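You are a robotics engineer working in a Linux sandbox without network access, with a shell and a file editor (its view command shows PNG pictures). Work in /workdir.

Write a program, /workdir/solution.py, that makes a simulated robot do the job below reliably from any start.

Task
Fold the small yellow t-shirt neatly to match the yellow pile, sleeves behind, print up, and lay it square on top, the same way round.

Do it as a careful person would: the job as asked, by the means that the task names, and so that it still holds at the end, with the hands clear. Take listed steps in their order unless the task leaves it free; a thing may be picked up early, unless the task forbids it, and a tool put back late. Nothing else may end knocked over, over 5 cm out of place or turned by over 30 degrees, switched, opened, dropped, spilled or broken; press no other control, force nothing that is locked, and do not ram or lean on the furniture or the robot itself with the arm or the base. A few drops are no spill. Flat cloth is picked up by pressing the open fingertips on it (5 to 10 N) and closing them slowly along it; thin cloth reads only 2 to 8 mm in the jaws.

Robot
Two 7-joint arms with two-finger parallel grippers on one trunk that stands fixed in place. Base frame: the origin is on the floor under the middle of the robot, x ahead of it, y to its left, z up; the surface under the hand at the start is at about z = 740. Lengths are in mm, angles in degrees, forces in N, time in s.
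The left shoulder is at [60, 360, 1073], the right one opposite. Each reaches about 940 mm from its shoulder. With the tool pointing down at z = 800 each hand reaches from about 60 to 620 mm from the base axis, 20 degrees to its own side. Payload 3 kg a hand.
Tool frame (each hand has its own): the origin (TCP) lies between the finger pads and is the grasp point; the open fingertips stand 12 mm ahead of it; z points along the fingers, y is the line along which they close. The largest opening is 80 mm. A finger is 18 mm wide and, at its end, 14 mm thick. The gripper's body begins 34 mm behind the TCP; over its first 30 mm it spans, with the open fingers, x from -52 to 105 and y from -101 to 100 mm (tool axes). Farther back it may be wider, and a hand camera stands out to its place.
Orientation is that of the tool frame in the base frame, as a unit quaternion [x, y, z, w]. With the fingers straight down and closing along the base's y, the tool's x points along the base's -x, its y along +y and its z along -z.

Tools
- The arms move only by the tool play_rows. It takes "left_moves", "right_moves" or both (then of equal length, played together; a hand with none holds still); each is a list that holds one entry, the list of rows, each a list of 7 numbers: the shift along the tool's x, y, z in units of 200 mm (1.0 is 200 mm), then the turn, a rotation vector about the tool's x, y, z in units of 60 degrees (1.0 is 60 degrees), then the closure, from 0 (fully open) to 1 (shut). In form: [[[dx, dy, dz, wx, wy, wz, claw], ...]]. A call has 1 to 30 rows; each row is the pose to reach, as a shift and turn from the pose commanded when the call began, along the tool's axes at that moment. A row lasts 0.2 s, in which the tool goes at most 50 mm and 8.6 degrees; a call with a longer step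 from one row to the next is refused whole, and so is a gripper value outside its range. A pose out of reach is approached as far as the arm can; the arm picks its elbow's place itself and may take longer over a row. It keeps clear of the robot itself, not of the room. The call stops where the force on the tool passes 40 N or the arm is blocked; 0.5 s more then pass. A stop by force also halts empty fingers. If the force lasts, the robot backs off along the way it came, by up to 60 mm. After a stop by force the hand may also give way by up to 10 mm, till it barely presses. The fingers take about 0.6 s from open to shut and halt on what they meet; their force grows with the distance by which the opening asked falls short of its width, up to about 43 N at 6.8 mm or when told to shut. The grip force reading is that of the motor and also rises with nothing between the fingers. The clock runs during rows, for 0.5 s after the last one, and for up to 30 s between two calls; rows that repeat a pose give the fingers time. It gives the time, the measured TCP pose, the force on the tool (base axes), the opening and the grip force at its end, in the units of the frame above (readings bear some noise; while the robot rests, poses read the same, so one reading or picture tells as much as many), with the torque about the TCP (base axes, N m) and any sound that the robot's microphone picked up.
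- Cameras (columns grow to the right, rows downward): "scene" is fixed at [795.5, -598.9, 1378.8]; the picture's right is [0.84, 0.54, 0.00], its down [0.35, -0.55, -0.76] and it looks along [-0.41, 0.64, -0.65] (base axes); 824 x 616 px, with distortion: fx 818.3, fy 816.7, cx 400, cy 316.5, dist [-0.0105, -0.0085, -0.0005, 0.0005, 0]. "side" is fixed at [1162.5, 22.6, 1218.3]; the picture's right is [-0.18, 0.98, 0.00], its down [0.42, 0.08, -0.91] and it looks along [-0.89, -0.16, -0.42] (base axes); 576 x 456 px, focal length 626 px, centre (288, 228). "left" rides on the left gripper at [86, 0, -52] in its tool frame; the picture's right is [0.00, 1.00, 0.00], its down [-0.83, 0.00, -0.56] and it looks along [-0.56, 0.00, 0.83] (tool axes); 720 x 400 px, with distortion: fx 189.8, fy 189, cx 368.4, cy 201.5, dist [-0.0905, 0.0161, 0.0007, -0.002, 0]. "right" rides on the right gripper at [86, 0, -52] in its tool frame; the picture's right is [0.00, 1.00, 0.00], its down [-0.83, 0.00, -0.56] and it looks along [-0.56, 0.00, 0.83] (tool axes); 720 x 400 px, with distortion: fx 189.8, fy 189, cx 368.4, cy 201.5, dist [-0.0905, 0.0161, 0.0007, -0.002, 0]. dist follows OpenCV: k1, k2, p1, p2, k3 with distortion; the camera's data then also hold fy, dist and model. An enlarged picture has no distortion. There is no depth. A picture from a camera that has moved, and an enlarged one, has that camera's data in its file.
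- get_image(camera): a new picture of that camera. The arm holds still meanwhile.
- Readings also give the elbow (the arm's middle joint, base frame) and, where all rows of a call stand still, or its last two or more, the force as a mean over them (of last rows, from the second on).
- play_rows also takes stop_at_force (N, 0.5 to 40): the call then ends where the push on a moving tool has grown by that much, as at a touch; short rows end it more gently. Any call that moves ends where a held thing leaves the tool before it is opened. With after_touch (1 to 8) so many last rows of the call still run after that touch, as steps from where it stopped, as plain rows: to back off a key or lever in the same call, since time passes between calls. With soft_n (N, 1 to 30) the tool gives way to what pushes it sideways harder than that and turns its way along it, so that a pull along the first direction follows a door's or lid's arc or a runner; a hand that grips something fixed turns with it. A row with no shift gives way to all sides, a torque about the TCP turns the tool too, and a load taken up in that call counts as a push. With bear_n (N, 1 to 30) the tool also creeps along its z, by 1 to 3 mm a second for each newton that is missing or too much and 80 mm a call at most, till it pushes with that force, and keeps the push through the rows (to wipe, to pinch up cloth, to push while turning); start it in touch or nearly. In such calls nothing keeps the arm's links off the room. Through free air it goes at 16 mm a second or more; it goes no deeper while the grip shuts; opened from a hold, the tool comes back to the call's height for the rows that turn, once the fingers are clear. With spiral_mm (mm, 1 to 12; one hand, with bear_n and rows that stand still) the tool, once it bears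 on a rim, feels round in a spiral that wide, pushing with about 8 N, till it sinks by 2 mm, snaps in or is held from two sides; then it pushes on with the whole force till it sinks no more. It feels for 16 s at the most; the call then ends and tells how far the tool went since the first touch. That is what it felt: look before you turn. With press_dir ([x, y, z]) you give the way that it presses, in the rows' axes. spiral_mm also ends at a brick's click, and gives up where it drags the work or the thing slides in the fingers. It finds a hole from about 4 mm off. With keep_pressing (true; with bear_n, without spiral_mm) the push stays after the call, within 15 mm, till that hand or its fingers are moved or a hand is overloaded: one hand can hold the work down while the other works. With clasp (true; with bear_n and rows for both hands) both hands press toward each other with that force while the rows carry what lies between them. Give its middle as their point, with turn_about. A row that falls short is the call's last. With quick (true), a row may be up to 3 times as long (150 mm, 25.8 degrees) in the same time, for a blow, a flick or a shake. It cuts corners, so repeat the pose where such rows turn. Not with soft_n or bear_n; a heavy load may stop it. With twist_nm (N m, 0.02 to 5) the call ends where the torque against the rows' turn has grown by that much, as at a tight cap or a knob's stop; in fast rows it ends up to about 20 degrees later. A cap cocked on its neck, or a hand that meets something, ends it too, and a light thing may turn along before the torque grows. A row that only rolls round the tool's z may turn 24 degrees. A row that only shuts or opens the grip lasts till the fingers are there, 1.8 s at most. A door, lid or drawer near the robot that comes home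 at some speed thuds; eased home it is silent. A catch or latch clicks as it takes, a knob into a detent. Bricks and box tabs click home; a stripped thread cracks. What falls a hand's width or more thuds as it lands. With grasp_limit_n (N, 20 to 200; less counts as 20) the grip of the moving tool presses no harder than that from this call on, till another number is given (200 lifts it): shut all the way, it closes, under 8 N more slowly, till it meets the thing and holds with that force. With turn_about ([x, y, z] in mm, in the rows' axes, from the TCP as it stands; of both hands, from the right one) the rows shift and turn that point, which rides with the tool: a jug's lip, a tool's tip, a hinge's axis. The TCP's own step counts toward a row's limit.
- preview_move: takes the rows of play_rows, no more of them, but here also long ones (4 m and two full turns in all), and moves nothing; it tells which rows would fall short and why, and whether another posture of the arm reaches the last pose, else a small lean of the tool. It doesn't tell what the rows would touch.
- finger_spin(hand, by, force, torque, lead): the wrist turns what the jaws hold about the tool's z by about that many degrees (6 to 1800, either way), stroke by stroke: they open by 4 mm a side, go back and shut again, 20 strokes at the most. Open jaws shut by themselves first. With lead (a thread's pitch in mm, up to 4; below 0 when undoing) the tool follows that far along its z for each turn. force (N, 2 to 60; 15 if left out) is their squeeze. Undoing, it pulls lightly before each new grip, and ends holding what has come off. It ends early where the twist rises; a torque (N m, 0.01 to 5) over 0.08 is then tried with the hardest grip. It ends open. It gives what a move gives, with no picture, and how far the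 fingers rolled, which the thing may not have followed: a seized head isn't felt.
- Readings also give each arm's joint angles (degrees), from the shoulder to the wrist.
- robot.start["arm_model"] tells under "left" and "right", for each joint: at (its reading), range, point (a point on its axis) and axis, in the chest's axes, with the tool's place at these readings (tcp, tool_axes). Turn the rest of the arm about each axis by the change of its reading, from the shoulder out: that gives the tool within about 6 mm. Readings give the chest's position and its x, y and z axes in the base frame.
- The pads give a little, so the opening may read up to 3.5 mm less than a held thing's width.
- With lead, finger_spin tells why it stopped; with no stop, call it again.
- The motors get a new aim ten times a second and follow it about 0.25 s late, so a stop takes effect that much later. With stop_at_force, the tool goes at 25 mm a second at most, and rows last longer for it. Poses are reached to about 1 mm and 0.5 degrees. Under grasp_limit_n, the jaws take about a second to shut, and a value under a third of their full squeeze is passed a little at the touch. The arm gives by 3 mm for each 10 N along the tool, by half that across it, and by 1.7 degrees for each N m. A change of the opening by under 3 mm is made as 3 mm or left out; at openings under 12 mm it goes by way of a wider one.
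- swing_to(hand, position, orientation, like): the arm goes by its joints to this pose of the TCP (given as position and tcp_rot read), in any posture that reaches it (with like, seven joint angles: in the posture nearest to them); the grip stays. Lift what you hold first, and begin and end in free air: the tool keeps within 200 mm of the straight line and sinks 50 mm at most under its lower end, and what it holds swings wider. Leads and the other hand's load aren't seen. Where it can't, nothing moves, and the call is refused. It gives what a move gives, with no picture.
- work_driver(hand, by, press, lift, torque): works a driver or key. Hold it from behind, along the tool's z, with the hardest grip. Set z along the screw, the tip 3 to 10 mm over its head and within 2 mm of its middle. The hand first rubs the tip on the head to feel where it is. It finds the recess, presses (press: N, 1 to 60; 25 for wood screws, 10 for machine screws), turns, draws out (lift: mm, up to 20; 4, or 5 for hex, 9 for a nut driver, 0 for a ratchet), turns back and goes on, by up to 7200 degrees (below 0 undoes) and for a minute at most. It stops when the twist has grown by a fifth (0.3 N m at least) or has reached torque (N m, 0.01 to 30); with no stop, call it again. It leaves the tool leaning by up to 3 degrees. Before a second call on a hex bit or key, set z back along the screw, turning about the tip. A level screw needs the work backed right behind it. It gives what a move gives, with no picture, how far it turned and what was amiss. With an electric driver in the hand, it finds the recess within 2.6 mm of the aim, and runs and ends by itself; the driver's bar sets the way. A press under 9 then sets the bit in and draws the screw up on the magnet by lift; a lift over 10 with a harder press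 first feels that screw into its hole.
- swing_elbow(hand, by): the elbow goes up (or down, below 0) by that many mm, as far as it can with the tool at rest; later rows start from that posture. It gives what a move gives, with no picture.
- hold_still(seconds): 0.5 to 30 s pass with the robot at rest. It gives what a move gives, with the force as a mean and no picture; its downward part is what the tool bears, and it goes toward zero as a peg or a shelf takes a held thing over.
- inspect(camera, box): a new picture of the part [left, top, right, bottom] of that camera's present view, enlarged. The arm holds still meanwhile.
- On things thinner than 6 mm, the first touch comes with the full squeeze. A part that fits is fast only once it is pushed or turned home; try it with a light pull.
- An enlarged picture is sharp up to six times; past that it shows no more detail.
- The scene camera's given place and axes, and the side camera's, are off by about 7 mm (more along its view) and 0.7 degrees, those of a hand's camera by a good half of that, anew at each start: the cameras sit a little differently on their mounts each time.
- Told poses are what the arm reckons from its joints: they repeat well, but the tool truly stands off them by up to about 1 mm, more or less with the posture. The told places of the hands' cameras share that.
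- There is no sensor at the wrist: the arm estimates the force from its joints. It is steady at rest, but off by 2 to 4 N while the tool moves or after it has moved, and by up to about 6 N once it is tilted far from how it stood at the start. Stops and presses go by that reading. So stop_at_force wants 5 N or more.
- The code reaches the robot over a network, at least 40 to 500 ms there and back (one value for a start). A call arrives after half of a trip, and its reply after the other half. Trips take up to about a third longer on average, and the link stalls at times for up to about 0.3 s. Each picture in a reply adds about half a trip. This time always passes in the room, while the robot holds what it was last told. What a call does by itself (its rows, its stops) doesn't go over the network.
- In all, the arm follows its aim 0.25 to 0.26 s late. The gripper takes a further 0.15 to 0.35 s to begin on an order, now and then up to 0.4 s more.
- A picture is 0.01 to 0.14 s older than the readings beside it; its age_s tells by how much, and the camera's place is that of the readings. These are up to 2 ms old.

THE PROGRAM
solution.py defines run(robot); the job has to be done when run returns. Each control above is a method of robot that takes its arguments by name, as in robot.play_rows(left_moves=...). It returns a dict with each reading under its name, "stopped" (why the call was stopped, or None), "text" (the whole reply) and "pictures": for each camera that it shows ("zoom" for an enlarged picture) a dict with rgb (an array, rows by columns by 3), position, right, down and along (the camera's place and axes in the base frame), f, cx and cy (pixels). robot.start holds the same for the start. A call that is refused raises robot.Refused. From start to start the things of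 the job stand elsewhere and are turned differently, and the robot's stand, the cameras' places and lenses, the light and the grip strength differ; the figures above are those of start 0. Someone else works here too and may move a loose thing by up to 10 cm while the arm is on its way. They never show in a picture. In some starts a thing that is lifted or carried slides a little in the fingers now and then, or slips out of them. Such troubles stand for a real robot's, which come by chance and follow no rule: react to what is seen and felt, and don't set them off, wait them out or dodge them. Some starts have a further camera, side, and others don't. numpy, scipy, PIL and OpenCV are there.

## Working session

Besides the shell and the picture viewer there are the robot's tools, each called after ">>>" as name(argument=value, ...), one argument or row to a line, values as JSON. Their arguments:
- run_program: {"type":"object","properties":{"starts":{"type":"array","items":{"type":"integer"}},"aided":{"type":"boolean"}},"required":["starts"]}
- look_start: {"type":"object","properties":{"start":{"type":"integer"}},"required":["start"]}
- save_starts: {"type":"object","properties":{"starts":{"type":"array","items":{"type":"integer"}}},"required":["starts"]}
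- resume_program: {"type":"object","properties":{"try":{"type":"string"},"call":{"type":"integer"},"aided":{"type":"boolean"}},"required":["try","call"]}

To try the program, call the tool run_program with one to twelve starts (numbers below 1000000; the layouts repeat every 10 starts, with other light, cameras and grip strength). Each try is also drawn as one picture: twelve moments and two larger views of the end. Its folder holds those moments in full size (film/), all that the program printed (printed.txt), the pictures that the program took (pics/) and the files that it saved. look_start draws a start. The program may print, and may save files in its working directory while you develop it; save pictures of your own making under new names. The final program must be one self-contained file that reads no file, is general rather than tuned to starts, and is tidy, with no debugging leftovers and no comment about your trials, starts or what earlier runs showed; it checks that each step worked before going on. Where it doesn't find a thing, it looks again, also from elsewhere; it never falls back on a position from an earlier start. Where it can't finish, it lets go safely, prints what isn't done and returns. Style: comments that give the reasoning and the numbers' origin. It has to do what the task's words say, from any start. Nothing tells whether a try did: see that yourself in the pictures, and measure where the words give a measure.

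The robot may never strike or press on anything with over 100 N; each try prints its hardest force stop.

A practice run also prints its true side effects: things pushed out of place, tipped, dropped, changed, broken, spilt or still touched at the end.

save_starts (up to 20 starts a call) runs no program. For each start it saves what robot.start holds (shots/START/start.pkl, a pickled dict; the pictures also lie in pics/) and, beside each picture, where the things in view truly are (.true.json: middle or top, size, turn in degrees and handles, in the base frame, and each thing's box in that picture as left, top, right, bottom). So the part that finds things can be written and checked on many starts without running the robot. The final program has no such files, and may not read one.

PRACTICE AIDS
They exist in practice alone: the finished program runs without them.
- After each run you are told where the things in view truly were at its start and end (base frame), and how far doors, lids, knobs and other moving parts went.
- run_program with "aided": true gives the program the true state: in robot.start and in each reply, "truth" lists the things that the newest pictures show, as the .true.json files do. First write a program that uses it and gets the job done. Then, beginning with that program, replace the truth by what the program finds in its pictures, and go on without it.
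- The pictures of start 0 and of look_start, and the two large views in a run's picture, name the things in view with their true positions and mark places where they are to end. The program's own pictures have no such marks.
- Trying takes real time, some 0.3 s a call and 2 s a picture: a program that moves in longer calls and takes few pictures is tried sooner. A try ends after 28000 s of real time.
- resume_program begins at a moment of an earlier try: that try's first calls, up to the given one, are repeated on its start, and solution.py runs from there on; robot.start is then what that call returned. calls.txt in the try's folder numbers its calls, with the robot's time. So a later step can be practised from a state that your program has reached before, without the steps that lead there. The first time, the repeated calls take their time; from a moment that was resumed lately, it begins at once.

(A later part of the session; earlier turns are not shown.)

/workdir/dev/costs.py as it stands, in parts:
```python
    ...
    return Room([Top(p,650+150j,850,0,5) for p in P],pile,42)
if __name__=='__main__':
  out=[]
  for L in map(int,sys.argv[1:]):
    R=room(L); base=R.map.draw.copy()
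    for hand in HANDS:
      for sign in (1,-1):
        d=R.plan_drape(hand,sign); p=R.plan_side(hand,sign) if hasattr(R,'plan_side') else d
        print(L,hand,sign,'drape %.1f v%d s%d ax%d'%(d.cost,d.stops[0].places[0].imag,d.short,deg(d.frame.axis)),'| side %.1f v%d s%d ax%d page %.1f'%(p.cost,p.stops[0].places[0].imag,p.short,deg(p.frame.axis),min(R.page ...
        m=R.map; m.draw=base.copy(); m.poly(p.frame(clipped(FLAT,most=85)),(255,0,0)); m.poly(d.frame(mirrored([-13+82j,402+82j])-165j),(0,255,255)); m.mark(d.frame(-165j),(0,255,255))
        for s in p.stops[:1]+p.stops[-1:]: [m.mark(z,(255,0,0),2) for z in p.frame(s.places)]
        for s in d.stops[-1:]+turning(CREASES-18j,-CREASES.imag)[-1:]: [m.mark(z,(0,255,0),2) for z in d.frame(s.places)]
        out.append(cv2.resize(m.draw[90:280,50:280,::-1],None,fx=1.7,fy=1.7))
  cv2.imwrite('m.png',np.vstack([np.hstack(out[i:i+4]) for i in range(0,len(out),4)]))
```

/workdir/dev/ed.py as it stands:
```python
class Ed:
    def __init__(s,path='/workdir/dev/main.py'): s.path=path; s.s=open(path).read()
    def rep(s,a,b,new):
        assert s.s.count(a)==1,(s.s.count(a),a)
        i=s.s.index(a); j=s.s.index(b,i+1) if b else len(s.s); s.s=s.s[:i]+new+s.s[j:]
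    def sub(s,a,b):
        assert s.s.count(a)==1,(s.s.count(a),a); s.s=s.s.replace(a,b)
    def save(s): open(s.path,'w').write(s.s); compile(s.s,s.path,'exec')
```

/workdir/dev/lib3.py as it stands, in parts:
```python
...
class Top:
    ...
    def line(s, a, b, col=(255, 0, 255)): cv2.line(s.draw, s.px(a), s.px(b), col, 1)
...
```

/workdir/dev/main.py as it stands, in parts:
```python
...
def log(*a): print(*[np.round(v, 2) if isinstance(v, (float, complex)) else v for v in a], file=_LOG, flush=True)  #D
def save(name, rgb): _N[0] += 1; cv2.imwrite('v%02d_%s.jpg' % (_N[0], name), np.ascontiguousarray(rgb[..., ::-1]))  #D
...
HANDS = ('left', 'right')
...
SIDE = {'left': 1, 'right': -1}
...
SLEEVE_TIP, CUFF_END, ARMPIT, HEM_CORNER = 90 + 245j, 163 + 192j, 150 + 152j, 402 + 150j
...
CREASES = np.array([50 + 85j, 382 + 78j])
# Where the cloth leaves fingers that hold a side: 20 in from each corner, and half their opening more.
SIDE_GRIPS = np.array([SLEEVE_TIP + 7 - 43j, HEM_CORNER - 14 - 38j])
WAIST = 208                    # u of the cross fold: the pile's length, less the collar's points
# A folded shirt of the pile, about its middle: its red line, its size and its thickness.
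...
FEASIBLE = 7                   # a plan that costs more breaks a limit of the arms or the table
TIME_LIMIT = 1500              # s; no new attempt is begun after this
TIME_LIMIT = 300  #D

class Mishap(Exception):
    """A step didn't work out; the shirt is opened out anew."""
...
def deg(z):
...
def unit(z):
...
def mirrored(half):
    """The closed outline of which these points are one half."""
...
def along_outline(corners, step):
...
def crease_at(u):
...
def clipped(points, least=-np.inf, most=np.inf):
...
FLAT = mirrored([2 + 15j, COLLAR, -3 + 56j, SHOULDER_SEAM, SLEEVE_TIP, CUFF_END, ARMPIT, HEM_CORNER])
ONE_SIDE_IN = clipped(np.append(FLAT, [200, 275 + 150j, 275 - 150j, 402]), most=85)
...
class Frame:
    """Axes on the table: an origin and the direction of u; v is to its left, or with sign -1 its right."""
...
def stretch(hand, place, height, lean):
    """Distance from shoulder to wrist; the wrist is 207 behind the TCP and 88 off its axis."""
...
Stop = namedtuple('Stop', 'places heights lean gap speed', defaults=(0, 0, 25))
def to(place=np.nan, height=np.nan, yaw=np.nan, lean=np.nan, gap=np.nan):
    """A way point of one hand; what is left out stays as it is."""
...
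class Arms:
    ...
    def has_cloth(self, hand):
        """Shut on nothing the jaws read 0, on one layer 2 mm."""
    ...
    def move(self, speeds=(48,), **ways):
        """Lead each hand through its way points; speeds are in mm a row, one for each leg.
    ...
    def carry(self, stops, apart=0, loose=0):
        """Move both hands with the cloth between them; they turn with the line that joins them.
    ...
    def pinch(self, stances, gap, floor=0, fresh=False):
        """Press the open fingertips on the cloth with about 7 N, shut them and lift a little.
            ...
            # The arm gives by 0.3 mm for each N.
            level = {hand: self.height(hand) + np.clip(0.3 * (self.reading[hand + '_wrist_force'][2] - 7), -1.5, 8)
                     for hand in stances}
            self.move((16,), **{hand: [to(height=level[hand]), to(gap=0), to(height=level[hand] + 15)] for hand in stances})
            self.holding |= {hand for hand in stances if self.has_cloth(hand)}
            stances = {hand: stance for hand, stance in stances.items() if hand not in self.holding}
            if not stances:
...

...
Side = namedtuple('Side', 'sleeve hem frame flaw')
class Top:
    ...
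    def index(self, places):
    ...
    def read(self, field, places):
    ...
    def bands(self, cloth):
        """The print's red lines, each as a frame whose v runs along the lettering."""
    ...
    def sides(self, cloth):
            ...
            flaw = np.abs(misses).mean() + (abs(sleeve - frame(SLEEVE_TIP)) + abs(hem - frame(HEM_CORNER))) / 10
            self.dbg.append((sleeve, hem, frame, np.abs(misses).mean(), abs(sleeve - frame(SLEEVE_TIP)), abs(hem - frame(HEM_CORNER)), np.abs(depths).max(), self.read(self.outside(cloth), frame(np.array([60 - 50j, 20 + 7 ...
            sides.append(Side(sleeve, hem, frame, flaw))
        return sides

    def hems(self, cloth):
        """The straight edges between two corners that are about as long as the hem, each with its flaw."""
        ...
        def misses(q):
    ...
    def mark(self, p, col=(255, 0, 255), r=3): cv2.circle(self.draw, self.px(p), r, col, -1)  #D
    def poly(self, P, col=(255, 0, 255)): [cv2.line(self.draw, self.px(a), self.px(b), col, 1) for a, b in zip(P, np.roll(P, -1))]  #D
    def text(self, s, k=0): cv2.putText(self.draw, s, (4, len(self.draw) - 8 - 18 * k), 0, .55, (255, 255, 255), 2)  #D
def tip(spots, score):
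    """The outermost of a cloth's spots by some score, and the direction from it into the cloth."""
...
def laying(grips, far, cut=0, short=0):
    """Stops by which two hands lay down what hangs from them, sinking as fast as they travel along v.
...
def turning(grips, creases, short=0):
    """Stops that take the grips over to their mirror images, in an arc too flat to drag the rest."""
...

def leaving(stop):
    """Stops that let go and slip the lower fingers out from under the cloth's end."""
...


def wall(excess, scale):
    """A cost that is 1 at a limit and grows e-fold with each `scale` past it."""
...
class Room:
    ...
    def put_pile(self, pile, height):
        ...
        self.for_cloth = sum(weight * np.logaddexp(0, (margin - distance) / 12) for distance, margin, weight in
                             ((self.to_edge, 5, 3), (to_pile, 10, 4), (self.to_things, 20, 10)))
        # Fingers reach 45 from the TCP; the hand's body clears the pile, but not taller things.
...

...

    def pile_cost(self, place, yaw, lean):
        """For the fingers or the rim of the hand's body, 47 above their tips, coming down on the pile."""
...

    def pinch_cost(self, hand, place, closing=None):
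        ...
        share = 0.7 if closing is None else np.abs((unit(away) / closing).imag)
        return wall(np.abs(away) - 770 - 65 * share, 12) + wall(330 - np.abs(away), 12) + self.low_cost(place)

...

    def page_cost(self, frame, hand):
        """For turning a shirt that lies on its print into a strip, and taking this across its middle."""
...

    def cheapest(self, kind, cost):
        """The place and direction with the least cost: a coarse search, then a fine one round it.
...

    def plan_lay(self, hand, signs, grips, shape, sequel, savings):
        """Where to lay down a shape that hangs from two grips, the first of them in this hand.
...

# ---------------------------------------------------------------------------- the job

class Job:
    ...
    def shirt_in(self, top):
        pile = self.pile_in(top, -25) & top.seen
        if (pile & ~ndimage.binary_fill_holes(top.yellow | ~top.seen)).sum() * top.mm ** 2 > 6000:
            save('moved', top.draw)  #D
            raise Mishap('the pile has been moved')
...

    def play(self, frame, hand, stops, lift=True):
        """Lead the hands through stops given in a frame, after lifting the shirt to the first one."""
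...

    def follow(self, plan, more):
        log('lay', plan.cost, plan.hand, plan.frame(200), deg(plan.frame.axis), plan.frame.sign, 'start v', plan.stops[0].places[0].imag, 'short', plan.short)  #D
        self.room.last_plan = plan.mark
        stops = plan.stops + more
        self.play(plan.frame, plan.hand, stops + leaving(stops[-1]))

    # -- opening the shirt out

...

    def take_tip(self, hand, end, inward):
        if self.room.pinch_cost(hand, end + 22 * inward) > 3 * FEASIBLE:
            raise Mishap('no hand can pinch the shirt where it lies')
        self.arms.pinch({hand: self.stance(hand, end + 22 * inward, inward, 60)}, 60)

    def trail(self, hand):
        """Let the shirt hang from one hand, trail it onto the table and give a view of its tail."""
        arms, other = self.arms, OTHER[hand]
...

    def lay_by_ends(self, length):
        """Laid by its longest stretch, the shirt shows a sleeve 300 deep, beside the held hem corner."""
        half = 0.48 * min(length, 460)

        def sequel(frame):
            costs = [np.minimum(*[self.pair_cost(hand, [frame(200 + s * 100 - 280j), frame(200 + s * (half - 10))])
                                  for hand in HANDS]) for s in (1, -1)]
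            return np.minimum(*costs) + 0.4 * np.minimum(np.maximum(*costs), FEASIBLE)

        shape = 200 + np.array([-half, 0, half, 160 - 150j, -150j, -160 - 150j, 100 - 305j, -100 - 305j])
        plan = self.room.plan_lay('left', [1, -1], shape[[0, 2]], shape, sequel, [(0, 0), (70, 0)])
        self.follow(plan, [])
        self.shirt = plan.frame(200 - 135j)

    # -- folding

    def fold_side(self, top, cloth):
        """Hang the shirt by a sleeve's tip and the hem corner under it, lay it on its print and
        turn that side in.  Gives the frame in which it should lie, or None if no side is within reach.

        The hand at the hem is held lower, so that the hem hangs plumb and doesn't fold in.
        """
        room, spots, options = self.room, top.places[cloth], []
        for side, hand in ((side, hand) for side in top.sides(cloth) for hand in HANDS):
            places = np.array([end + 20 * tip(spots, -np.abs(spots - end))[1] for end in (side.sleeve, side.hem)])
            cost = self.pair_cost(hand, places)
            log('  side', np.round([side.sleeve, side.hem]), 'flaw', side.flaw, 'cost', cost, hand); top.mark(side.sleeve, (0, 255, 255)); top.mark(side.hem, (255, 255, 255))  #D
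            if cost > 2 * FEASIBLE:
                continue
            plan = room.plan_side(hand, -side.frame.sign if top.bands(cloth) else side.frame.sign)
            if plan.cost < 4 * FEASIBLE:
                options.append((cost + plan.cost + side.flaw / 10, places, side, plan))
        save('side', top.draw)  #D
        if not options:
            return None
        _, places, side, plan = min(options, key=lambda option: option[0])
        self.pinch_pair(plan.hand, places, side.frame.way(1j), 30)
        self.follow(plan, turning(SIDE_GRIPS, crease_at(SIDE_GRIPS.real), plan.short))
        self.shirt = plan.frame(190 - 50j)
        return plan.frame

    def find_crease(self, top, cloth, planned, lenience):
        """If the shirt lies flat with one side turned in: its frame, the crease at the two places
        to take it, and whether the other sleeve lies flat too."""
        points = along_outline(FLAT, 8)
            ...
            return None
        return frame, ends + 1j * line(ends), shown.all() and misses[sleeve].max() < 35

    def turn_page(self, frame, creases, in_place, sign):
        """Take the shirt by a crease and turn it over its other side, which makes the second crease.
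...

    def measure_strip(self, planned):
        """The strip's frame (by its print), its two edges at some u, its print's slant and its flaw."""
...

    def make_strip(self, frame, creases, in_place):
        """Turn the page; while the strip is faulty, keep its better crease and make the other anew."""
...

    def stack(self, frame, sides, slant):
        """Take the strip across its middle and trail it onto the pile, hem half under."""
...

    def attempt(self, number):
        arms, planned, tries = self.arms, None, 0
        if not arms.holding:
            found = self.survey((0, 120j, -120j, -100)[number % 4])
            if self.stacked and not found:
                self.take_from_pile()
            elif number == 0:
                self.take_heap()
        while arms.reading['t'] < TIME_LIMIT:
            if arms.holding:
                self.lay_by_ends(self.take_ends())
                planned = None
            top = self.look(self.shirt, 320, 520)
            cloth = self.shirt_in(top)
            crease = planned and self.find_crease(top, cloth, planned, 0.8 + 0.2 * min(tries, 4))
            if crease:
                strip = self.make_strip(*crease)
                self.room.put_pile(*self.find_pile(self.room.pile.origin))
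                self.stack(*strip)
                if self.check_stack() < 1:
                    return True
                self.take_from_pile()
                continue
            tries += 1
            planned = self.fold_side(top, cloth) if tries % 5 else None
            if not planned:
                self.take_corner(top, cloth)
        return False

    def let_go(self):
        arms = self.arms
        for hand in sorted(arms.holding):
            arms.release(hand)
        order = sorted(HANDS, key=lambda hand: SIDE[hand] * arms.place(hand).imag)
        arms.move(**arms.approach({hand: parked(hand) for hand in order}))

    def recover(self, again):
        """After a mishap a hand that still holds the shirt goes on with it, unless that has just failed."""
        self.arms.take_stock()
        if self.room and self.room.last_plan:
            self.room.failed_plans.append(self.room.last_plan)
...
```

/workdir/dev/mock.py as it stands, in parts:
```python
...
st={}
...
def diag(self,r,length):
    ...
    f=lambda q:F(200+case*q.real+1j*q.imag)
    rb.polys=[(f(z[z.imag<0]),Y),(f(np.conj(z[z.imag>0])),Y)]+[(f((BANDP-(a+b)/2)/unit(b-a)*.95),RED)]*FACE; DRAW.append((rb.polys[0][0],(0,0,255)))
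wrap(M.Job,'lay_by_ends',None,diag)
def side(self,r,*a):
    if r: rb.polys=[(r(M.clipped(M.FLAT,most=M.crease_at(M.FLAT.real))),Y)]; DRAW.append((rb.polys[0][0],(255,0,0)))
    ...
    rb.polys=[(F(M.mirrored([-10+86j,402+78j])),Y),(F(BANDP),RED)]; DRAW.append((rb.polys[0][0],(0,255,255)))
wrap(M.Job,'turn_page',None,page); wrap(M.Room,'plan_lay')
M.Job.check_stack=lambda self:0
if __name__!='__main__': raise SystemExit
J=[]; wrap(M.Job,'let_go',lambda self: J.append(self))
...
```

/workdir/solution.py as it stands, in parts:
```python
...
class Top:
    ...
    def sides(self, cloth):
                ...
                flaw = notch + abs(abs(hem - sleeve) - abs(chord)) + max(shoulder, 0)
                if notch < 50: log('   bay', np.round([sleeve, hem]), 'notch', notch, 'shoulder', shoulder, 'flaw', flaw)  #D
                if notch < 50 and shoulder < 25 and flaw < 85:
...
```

View /workdir/w/m.png

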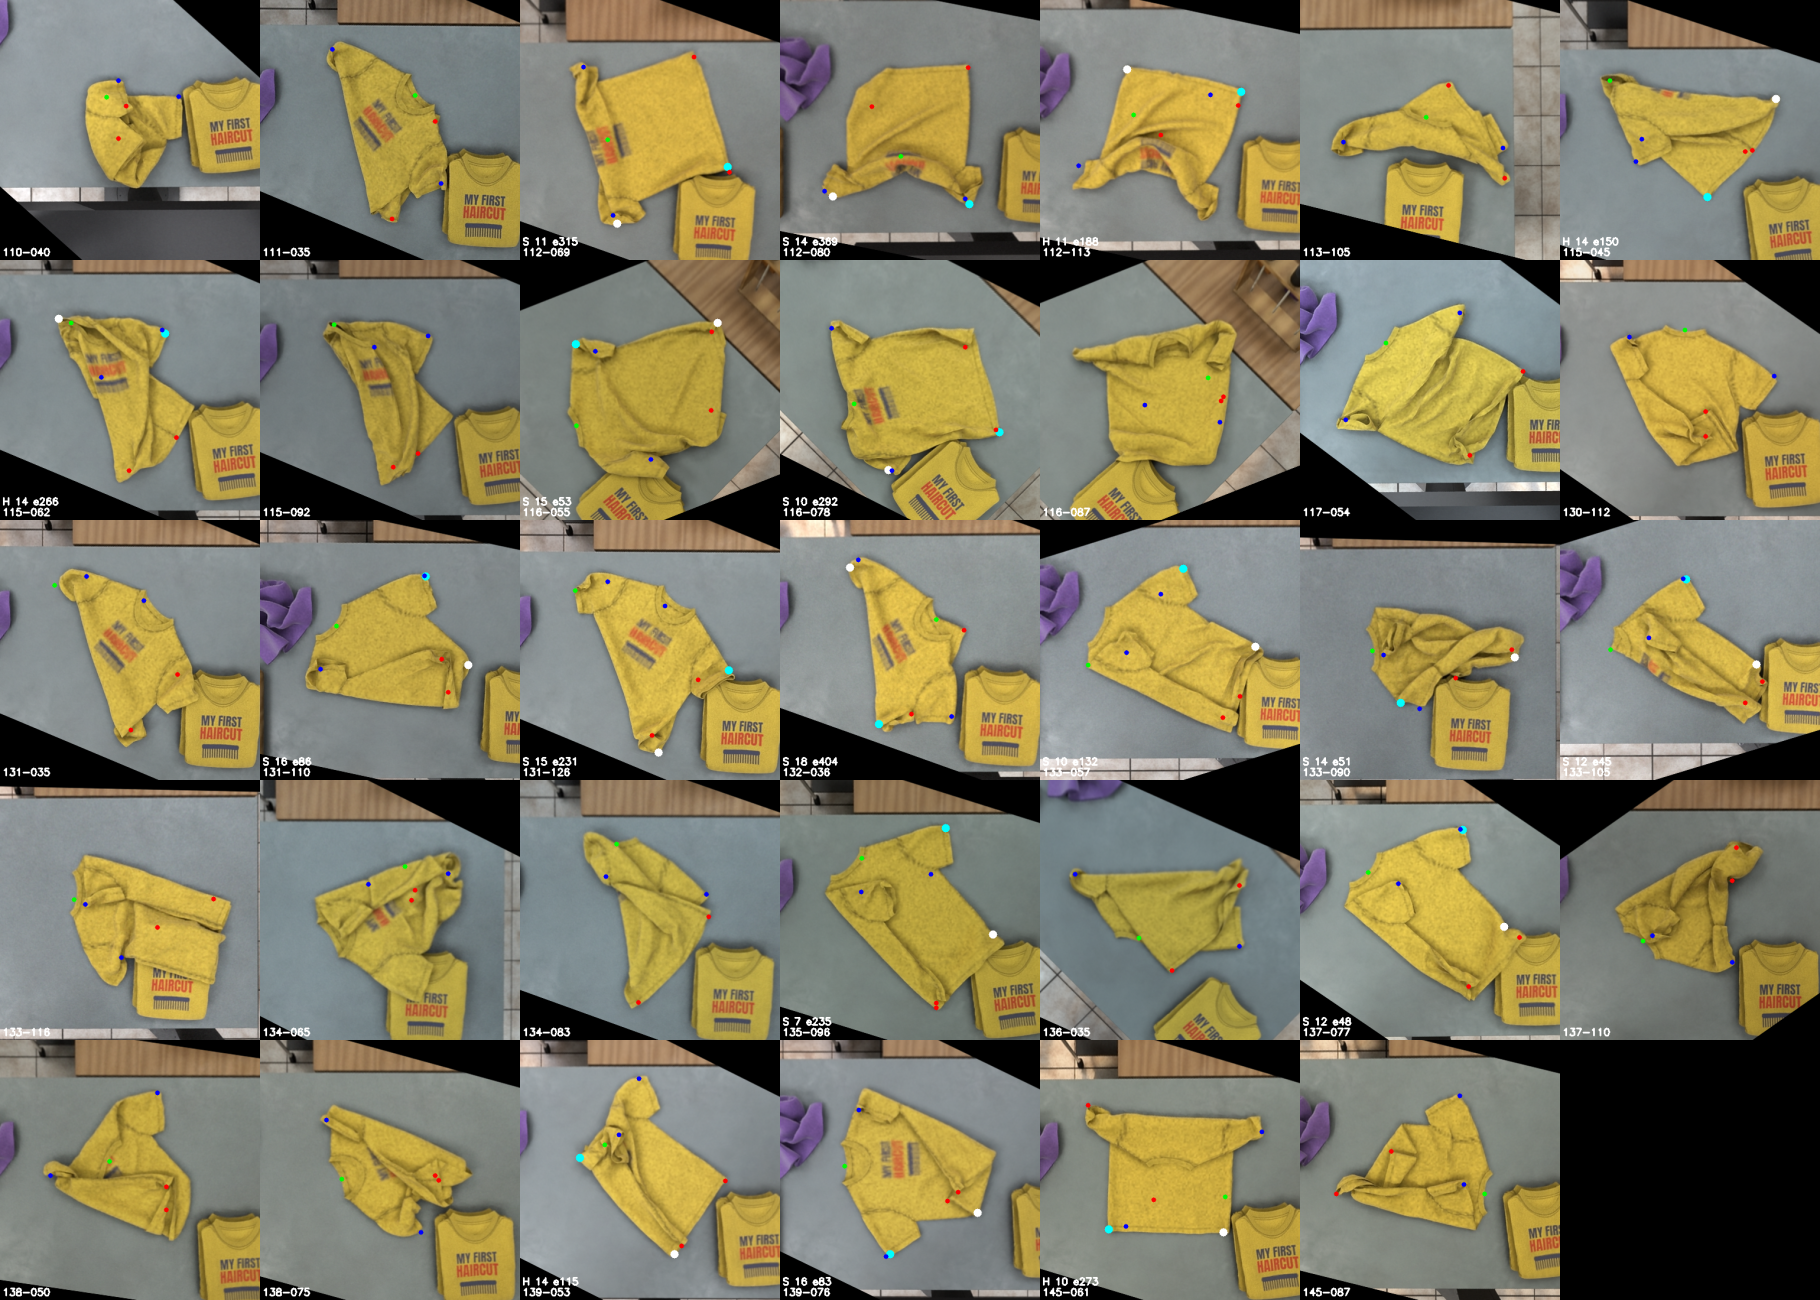

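```bash
cd /workdir/dev; cp main.py main_v3.py; cat > e3.py <<'EOF'
from ed import Ed
e=Ed()
e.rep("# Where the cloth leaves fingers that hold a side","WAIST = 208","""# Where the cloth leaves fingers that hold a side, or the hem: 20 in from each corner, and what the pinch takes up.
SIDE_GRIPS = np.array([SLEEVE_TIP - 8 - 29j, HEM_CORNER - 29 - 36j])
HEM_GRIPS = np.array([HEM_CORNER, np.conj(HEM_CORNER)]) - 30 - np.array([16j, -16j])
""")
e.sub("""            self.move((16,), **{hand: [to(height=level[hand]), to(gap=0), to(height=level[hand] + 15)] for hand in stances})
""","""            try:
                self.move(**{hand: [to(height=level[hand]), to(gap=0)] for hand in stances})
            except Mishap:
                # Cloth that bunches under a fingertip needs more room.
                log('WEDGED')  #D
                self.move((1.5,), **{hand: [to(height=self.height(hand) + 3)] for hand in stances})
""")
e.sub("np.clip(0.3 * (self.reading[hand + '_wrist_force'][2] - 7), -1.5, 8)","np.clip(0.3 * (self.reading[hand + '_wrist_force'][2] - 6), -1.3, 8)")
e.sub("""            self.holding |= {hand for hand in stances if self.has_cloth(hand)}
""","""            self.move((16,), **{hand: [to(height=level[hand] + 15)] for hand in stances})
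            self.holding |= {hand for hand in stances if self.has_cloth(hand)}
""")
e.sub("""            sides.append(Side(sleeve, hem, frame, flaw))""","""            log('   bay', np.round([sleeve, hem]), 'flaw', flaw)  #D
            sides.append(Side(sleeve, hem, frame, flaw))""")
e.rep("            self.dbg.append((sleeve","            log('   bay'","")
e.sub("def leaving(stop):",'''def draping(held, widths):
    """Stops that lay a shirt on its print by the `held` crease and go back over it, which leaves a strip.

    On the way out the free side is drawn straight, and that fixes where it lies.  On the way back
    the hands keep just slack enough not to drag it, and the new crease rolls along at half their
    speed.  The way is that for a width of 190.
    """
    way = [(-335, 390, 0, 0), (-285, 300, 0, 0), (-60, 140, 0, 0), (-175, 165, 0, 0),
           (-285, 110, 0.5, 10), (-330, 50, 1, 12), (-360, 38, 1, 20)]
    return [Stop(held + 1j * (v + 2 * share * (190 - widths)), np.full(2, height), 1j * lean, speed=45 if v == -335 else 30)
            for v, height, share, lean in way]


def leaving(stop):''')
e.sub("wall(330 - np.abs(away), 12) + self.low_cost(place)","wall(345 - np.abs(away), 12) + self.low_cost(place)")
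e.sub("((self.to_edge, 5, 3), (to_pile, 10, 4),","((self.to_edge, 5, 3), (to_pile, 20, 4),")
e.sub("    def pile_cost(self, place, yaw, lean):",'''    def off_pile(self, place):
        """The place, shifted by up to 30 so that open fingers come down beside the pile."""
        slope = sum(step * self.map.read(self.to_pile, place + step) for step in (8, 8j, -8, -8j))
        return place + unit(slope) * np.clip(45 - self.map.read(self.to_pile, place), 0, 30)

    def pile_cost(self, place, yaw, lean):''')
e.rep("    def page_cost(self, frame, hand):","    def cheapest","")
e.rep("    def plan_lay(self","# ---------------------------------------------------------------------------- the job",'''    def plan(self, name, hand, sign, cost, stops, short=0):
        """The plan with the frame of the least cost; the search turns it about the shirt's middle."""
        kind = name, hand, sign
        total, place, axis = self.cheapest(kind, lambda place, axis: cost(Frame(place - 200 * axis, axis, sign)))
        return Plan(total, hand, Frame(place - 200 * axis, axis, sign), stops, short, (kind, place, axis))

    def plan_lay(self, name, hand, signs, grips, shape, sequel, savings):
        """Where to lay down a shape that hangs from two grips, the first of them in this hand.

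        `sequel` gives the cost of what comes next from the frame in which it will lie.  Where the
        arms can't reach far enough, one of the savings (cut, short) shortens their way.
        """
        far, high, plans = shape.imag.min(), grips.imag.max(), []
        for cut, short in savings:
            penalty, stops = cut / 30 + short / 40, laying(grips, far, cut, short)
            if plans and min(plan.cost for plan in plans) < penalty + 1:
                break

            def cost(frame):
                return (penalty + self.cloth_cost([frame(z) for z in clipped(shape, far + cut, high - short)])
                        + self.way_cost(frame, hand, [stops[0], stops[-1]]) + sequel(frame))
            plans += [self.plan(name, hand, sign, cost, stops, short) for sign in signs]
        log('  plans', name, hand, signs, [round(p.cost, 1) for p in plans])  #D
        return min(plans, key=lambda plan: plan.cost)

    def either_way_cost(self, frame, places):
        """For pinching two places with whichever hands suit them; a miss costs no more than a new try."""
        return np.minimum(np.minimum(*[self.pair_cost([frame(z) for z in pair]) for pair in (places, places[::-1])]), 2 * FEASIBLE)

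    def plan_ends(self, length):
        """Where to lay a shirt that hangs from its longest stretch.

        Either the other sleeve will lie 300 deep beside the held hem corner, or the whole hem will.
        """
        half = 0.48 * min(length, 460)
        shape = 200 + np.array([-half, 0, half, 160 - 150j, -150j, -160 - 150j, 140 - 310j, -310j, -140 - 310j])
        pairs = 200 + np.array([[half - 10, 125 - 290j], [10 - half, -125 - 290j], [135 - 295j, -135 - 295j]])
        return self.plan_lay('ends', 'left', [1, -1], shape[[0, 2]], shape,
                             lambda frame: sum(self.either_way_cost(frame, pair) for pair in pairs) / 2, [(0, 0), (70, 0)])

    def plan_hem(self):
        """Where to lay a shirt that hangs from its hem, so that one of its sides can be taken."""
        def hanging(z):
            return 200 + 1j * (z - HEM_GRIPS[0].real)

        def sequel(frame):
            costs = [self.either_way_cost(frame, hanging(pair)) for pair in (SIDE_GRIPS, np.conj(SIDE_GRIPS))]
            return np.minimum(*costs) + 0.2 * np.maximum(*costs)
        shape = hanging(np.append(FLAT, [200, 275 + 150j, 275 - 150j, 402]))
        return self.plan_lay('hem', 'left', [1, -1], hanging(HEM_GRIPS), shape, sequel, [(0, 0), (50, 0)])

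    def plan_drape(self, hand, sign):
        """Where to drape a shirt into a strip that the hands can then take across its middle."""
        stops, middle = draping(CREASES, 2 * CREASES.imag), -2j * crease_at(WAIST)

        def cost(frame):
            strip = [frame(u + middle + v) for u in (0, 130, 270, 400) for v in (-100j, 100j)]
            return (self.way_cost(frame, hand, [stops[0], stops[2], stops[-1]]) + 2 * self.cloth_cost(strip)
                    + self.waist_cost([frame(WAIST + middle) + side * 62j * frame.axis for side in (-1, 1)]))
        return self.plan('drape', hand, sign, cost, stops)

    def plan_side(self, hand, sign):
        """Where to lay a shirt that hangs from one side on its print, to turn that side in."""
        end = turning(SIDE_GRIPS, crease_at(SIDE_GRIPS.real))[-1]

        def sequel(frame):
            return self.way_cost(frame, hand, [end]) + self.pair_cost([frame(z) for z in CREASES][::SIDE[hand]], frame.way(1j))
        return self.plan_lay('side', hand, [sign], SIDE_GRIPS, ONE_SIDE_IN, sequel, [(0, 0), (50, 0), (50, 60), (100, 85)])


''')
e.rep("        pile = self.pile_in(top, -25) & top.seen","            save('moved'","""        # The pile's top is plain yellow in a band along its rim.
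        band = self.pile_in(top, -15) & ~self.pile_in(top, -30) & top.seen
        if (band & ~top.yellow).sum() * top.mm ** 2 > 2500:
""")
e.sub("""    def follow(self, plan, more):
""","""    def follow(self, plan, stops):
""")
e.sub("""        stops = plan.stops + more
""","")
e.sub("log('lay', plan.cost,","log('lay', plan.mark[0][0], plan.cost,")
e.rep("    def play(self, frame, hand, stops, lift=True):","    # -- opening the shirt out",'''    def follow(self, plan, stops):
        """Lift the shirt, lead the hands through stops in the plan's frame and let go."""
        log('lay', plan.mark[0][0], plan.cost, plan.hand, plan.frame(200), deg(plan.frame.axis), plan.frame.sign, 'start v', plan.stops[0].places[0].imag, 'short', plan.short)  #D
        frame, order, way = plan.frame, slice(None, None, SIDE[plan.hand]), []
        for stop in stops + leaving(stops[-1]):
            places = frame(stop.places)
            # Leaning by 20 degrees, a hand's body comes lower than the pile's top.
            share = np.interp(self.room.map.read(self.room.to_pile, places), [100, 130], [0.4, 1])
            way.append(stop._replace(places=places[order], heights=stop.heights[order], lean=(share * frame.way(stop.lean))[order]))
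        held, first = np.array([self.arms.place(hand) for hand in HANDS]), way[0]
        spread = first.places - first.places.mean()
        over = held.mean() + 0.3 * (self.shirt - held.mean()) + spread * unit(3 * unit((held[0] - held[1]) / spread[0]) + 1)
        self.room.last_plan, self.let_go_at = plan.mark, way[-1].places
        self.arms.carry([Stop(over, first.heights - 0.4 * first.heights.max(), speed=45)] + way, loose=1)

    def grips_at(self, top, cloth, corners):
        """Places 20 in from these corners of the cloth."""
        spots = top.places[cloth]
        return self.room.off_pile(np.array([end + 20 * tip(spots, -np.abs(spots - end))[1] for end in corners]))

''')
e.rep("    def take_tip(self","    def trail(self",'''    def take_tip(self, hand, end, inward):
        place = complex(self.room.off_pile(end + 22 * inward))
        if self.room.pinch_cost(hand, place) > 3 * FEASIBLE:
            raise Mishap('no hand can pinch the shirt where it lies')
        self.arms.pinch({hand: self.stance(hand, place, inward, 60)}, 60)

''')
e.rep("    def lay_by_ends(self","    def find_crease",'''    def lay_by_ends(self, length):
        plan = self.room.plan_ends(length)
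        self.follow(plan, plan.stops)
        self.shirt = plan.frame(200 - 135j)

    def lay_by_hem(self, top, cloth, limit):
        """Hang the shirt by its hem, if that shows with a flaw under the limit, and lay it flat."""
        for flaw, corners in sorted(top.hems(cloth), key=lambda hem: hem[0]):
            places = self.grips_at(top, cloth, corners)
            hand = min(HANDS, key=lambda h: self.pair_cost(h, places))
            if flaw < 60: log('  hem', np.round(corners), 'flaw', flaw, 'cost', self.pair_cost(hand, places))  #D
            if flaw < limit and self.pair_cost(hand, places) < 2 * FEASIBLE:
                [top.mark(z, (255, 0, 255), 5) for z in corners]; save('hem', top.draw)  #D
                plan = self.room.plan_hem()
                self.pinch_pair(hand, places, 1j * unit(places[0] - places[1]), 30)
                self.follow(plan, plan.stops)
                self.shirt = plan.frame(200 - 190j)
                return True
        return False

    # -- folding

    def fold_side(self, top, cloth, sides):
        """Hang the shirt by a sleeve's tip and the hem corner under it, lay it on its print and
        turn that side in.  Gives the frame in which it should lie, or None if no side is within reach.

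        The hand at the hem is held lower, so that the hem hangs plumb and doesn't fold in.
        """
        room, options = self.room, []
        for side, hand in ((side, hand) for side in sides for hand in HANDS):
            places, sign = self.grips_at(top, cloth, (side.sleeve, side.hem)), side.frame.sign * (-1 if top.bands(cloth) else 1)
            cost = self.pair_cost(hand, places)
            log('  side', np.round([side.sleeve, side.hem]), 'flaw', side.flaw, 'cost', cost, hand)  #D
            if cost < 2 * FEASIBLE:
                plan, drape = room.plan_side(hand, sign), room.plan_drape(hand, sign)
                if max(plan.cost, drape.cost) < 3 * FEASIBLE:
                    options.append((cost + plan.cost + drape.cost + side.flaw, places, side, plan))
        if not options:
            return None
        _, places, side, plan = min(options, key=lambda option: option[0])
        top.mark(side.sleeve, (0, 255, 255), 5); top.mark(side.hem, (255, 255, 255), 5); top.text('%.0f' % side.flaw, 1); save('side', top.draw)  #D
        self.pinch_pair(plan.hand, places, side.frame.way(1j), 30)
        self.follow(plan, plan.stops + turning(SIDE_GRIPS, crease_at(SIDE_GRIPS.real), plan.short))
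        self.shirt = plan.frame(190 - 50j)
        return plan.frame

''')
e.sub('''its frame, the crease at the two places
        to take it, and whether the other sleeve lies flat too."""''','''its frame and the crease at the two places to take it."""''')
e.sub("return frame, ends + 1j * line(ends), shown.all() and misses[sleeve].max() < 35","return frame, ends + 1j * line(ends)")
e.rep("    def turn_page(self","    def measure_strip",'''    def drape(self, frame, creases, sign, allowance=0):
        """Take the shirt by a crease and drape it, in a frame of this sign; gives the strip's frame."""
        places = frame(creases - 6j)
        options = [(self.pair_cost(hand, places, frame.way(1j)), self.room.plan_drape(hand, sign)) for hand in HANDS]
        log('page', [(round(float(o[0]), 1), round(o[1].cost, 1)) for o in options])  #D
        cost, plan = min(options, key=lambda option: option[0] + option[1].cost)
        if max(cost, plan.cost) > 3 * FEASIBLE:
            raise Mishap("the hands can't take the crease")
        self.pinch_pair(plan.hand, places, frame.way(1j))
        # Most of this crease's error is made up for by the next, so that the width comes out right.
        widths = 2 * CREASES.imag + 0.3 * (creases.imag - CREASES.imag) + allowance
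        self.follow(plan, draping(creases.real + 1j * CREASES.imag, widths))
        strip = Frame(plan.frame(-2j * crease_at(WAIST)), plan.frame.axis, -sign)
        self.shirt = strip(200)
        return strip

''')
e.rep("    def make_strip(self","    def stack(self",'''    def make_strip(self, frame, creases):
        """Drape the shirt; while the strip is faulty, keep its better crease and make the other anew."""
        frame, sides, slant, flaw = self.measure_strip(self.drape(frame, creases, frame.sign))
        for lenience in (1, 1.2):
            if flaw < lenience:
                return frame, sides, slant
            distances = np.abs(sides.imag)
            better = np.abs(distances - crease_at(sides.real)).mean(0).argmin()
            frame = Frame(frame.origin, frame.axis, frame.sign * (1 if better else -1))
            creases = CREASES.real + 1j * np.interp(CREASES.real, sides.real[:, 0], distances[:, better])
            log('REDO', better, creases)  #D
            frame, sides, slant, flaw = self.measure_strip(self.drape(frame, creases, -frame.sign))
        if flaw > 1.5:
            raise Mishap("the sides don't fold evenly")
        return frame, sides, slant

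''')
e.rep("    def attempt(self, number):","    def let_go(self):",'''    def attempt(self, number):
        arms, last, planned, lays = self.arms, None, None, 0
        if not arms.holding:
            found = self.survey((0, 120j, -120j, -100)[number % 4])
            if self.stacked and not found:
                self.take_from_pile()
            elif number == 0:
                self.take_heap()
        while arms.reading['t'] < TIME_LIMIT:
            if arms.holding:
                self.lay_by_ends(self.take_ends())
                last, planned, lays = 'ends', None, 0
            top = self.look(self.shirt, 320, 520)
            cloth = self.shirt_in(top)
            # The longer it takes, the less exacting is the choice.
            crease = planned and self.find_crease(top, cloth, planned, 1 + arms.reading['t'] / 2000)
            if crease:
                strip = self.make_strip(*crease)
                self.room.put_pile(*self.find_pile(self.room.pile.origin))
                self.stack(*strip)
                if self.check_stack() < 1:
                    return True
                raise SystemExit  #D
                self.take_from_pile()
                continue
            lays += 1
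            last, planned = self.unfurl(top, cloth, last) if lays < 5 else (None, None)
            if not last:
                self.take_corner(top, cloth)
        return False

    def unfurl(self, top, cloth, last):
        """Take the shirt by the edge that shows best, a side or the hem; gives which, and a side's frame.

        A flat side has a flaw under 9 and a flat hem one under 30.  Worse ones are worth a try
        only where the shirt was just laid by its ends or its hem.
        """
        sides, fresh = top.sides(cloth), last in ('ends', 'hem')
        for least, most, hem_limit in ((0, 9, 30), (9, 17 if fresh else 13, 45 * fresh)):
            planned = self.fold_side(top, cloth, [side for side in sides if least <= side.flaw < most])
            if planned:
                return 'side', planned
            if last != 'hem' and self.lay_by_hem(top, cloth, hem_limit):
                return 'hem', None
        return None, None

''')
e.sub("TIME_LIMIT = 300  #D","TIME_LIMIT = 380  #D")
e.save()
s=open('mock.py').read()
s=s.replace("wrap(M.Job,'turn_page',None,page)","wrap(M.Job,'drape',None,page)")
s=s.replace("    rb.polys=[(f(z[z.imag<0]),Y)","    if CASE==0:\n        z=(M.along_outline(M.FLAT,5)-90)*-1j; rb.polys=[(F(200+z[z.imag<0]),Y)]; DRAW.append((rb.polys[0][0],(0,0,255))); return\n    rb.polys=[(f(z[z.imag<0]),Y)")
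s=s.replace("def side(self,r,*a):","def hem(self,r,*a):\n    if r: rb.polys=[(st['plan'].frame(200+1j*(M.FLAT-372)),Y)]+[(st['plan'].frame(200+1j*(BANDP-372)),RED)]*FACE; DRAW.append((rb.polys[0][0],(0,255,0)))\nwrap(M.Job,'lay_by_hem',None,hem)\ndef side(self,r,*a):")
open('mock.py','w').write(s)
EOF
python3 e3.py; cat mockall.sh; cat > costs.py.new <<'EOF'
EOF
rm costs.py.new; python3 - <<'EOF'
s=open('/workdir/dev/costs.py').read()
s=s[:s.index("if __name__")]+'''if __name__=='__main__':
  out=[]
  for L in map(int,sys.argv[1:]):
    R=room(L); base=R.map.draw.copy(); m=R.map
    def show(): out.append(cv2.resize(m.draw[100:275,60:260,::-1],None,fx=1.55,fy=1.55)); m.draw=base.copy()
    p=R.plan_ends(420); h=R.plan_hem(); txt='%d ends %.1f v%d hem %.1f v%d |'%(L,p.cost,p.stops[0].places[0].imag,h.cost,h.stops[0].places[0].imag)
    m.poly(p.frame(200+np.array([-200,200,150-312j,-150-312j])),(0,0,255)); show(); m.poly(h.frame(200+1j*(FLAT-372)),(0,255,0)); show()
    for hand in HANDS:
      for sign in (1,-1):
        d=R.plan_drape(hand,sign); p=R.plan_side(hand,sign)
        txt+=' %s%+d side %.1f v%d s%d drape %.1f;'%(hand[0],sign,p.cost,p.stops[0].places[0].imag,p.short,d.cost)
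        m.poly(p.frame(clipped(FLAT,most=85)),(255,0,0)); m.poly(d.frame(mirrored([-13+82j,402+82j])-165j),(0,255,255)); m.mark(d.frame(-165j),(0,255,255))
        for s in p.stops[:1]+p.stops[-1:]: [m.mark(z,(255,0,0),2) for z in p.frame(s.places)]
        for s in d.stops[2::4]: [m.mark(z,(0,255,0),2) for z in d.frame(s.places)]
        show()
    print(txt)
  cv2.imwrite('m.png',np.vstack([np.hstack(out[i:i+6]) for i in range(0,len(out),6)]))
'''
open('/workdir/dev/costs.py','w').write(s)
EOF
cd /workdir; python3 dev/costs.py 1 2 3 6 0
```

```text
for s in "$@"; do for fc in "0 1" "0 -1" "1 1" "1 -1"; do
python3 dev/mock.py $s $fc 2>&1 | tail -2 | tr '\n' ' ' | sed 's/The shirt lies folded on the pile./OK/' | cut -c1-150; echo -n " [$fc] "; grep -E "^(lay|page|waist|MISHAP)|REACH|room -" w/mock$s/log.txt | awk '/^lay/{printf "lay %s %s v%s s%s; ", $2,substr($3,1,1),$9,$11; next} {printf "%s; ", $0}' | cut -c1-330; echo; cp w/mock$s/plan.png "w/plan_${s}_${fc// /_}.png"; done; done
1 ends 4.6 v-340 hem 3.7 v-415 | l+1 side 1.9 v-275 s0 drape 2.6; l-1 side 2.4 v-275 s0 drape 2.7; r+1 side 2.9 v-275 s0 drape 1.9; r-1 side 2.6 v-275 s0 drape 3.7;
2 ends 4.9 v-340 hem 4.0 v-415 | l+1 side 3.4 v-275 s0 drape 4.1; l-1 side 2.2 v-275 s0 drape 4.7; r+1 side 3.8 v-275 s0 drape 2.5; r-1 side 3.4 v-275 s0 drape 4.8;
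3 ends 10.9 v-340 hem 8.1 v-415 | l+1 side 5.4 v-275 s0 drape 14.0; l-1 side 6.3 v-225 s0 drape 10.4; r+1 side 7.8 v-175 s85 drape 13.1; r-1 side 8.9 v-225 s60 drape 36.6;
6 ends 11.3 v-340 hem 8.1 v-415 | l+1 side 4.2 v-275 s0 drape 14.3; l-1 side 6.5 v-175 s85 drape 10.6; r+1 side 6.6 v-175 s85 drape 6.0; r-1 side 4.8 v-275 s0 drape 19.4;
0 ends 1.8 v-340 hem 1.2 v-415 | l+1 side 1.0 v-275 s0 drape 1.0; l-1 side 1.4 v-275 s0 drape 1.0; r+1 side 1.6 v-275 s0 drape 0.7; r-1 side 1.4 v-275 s0 drape 1.4;/workdir/dev/main.py:693: RuntimeWarning: divide by zero encountered in divide
  local = (own - other) / unit(other - SHOULDER[OTHER[hand]])
```

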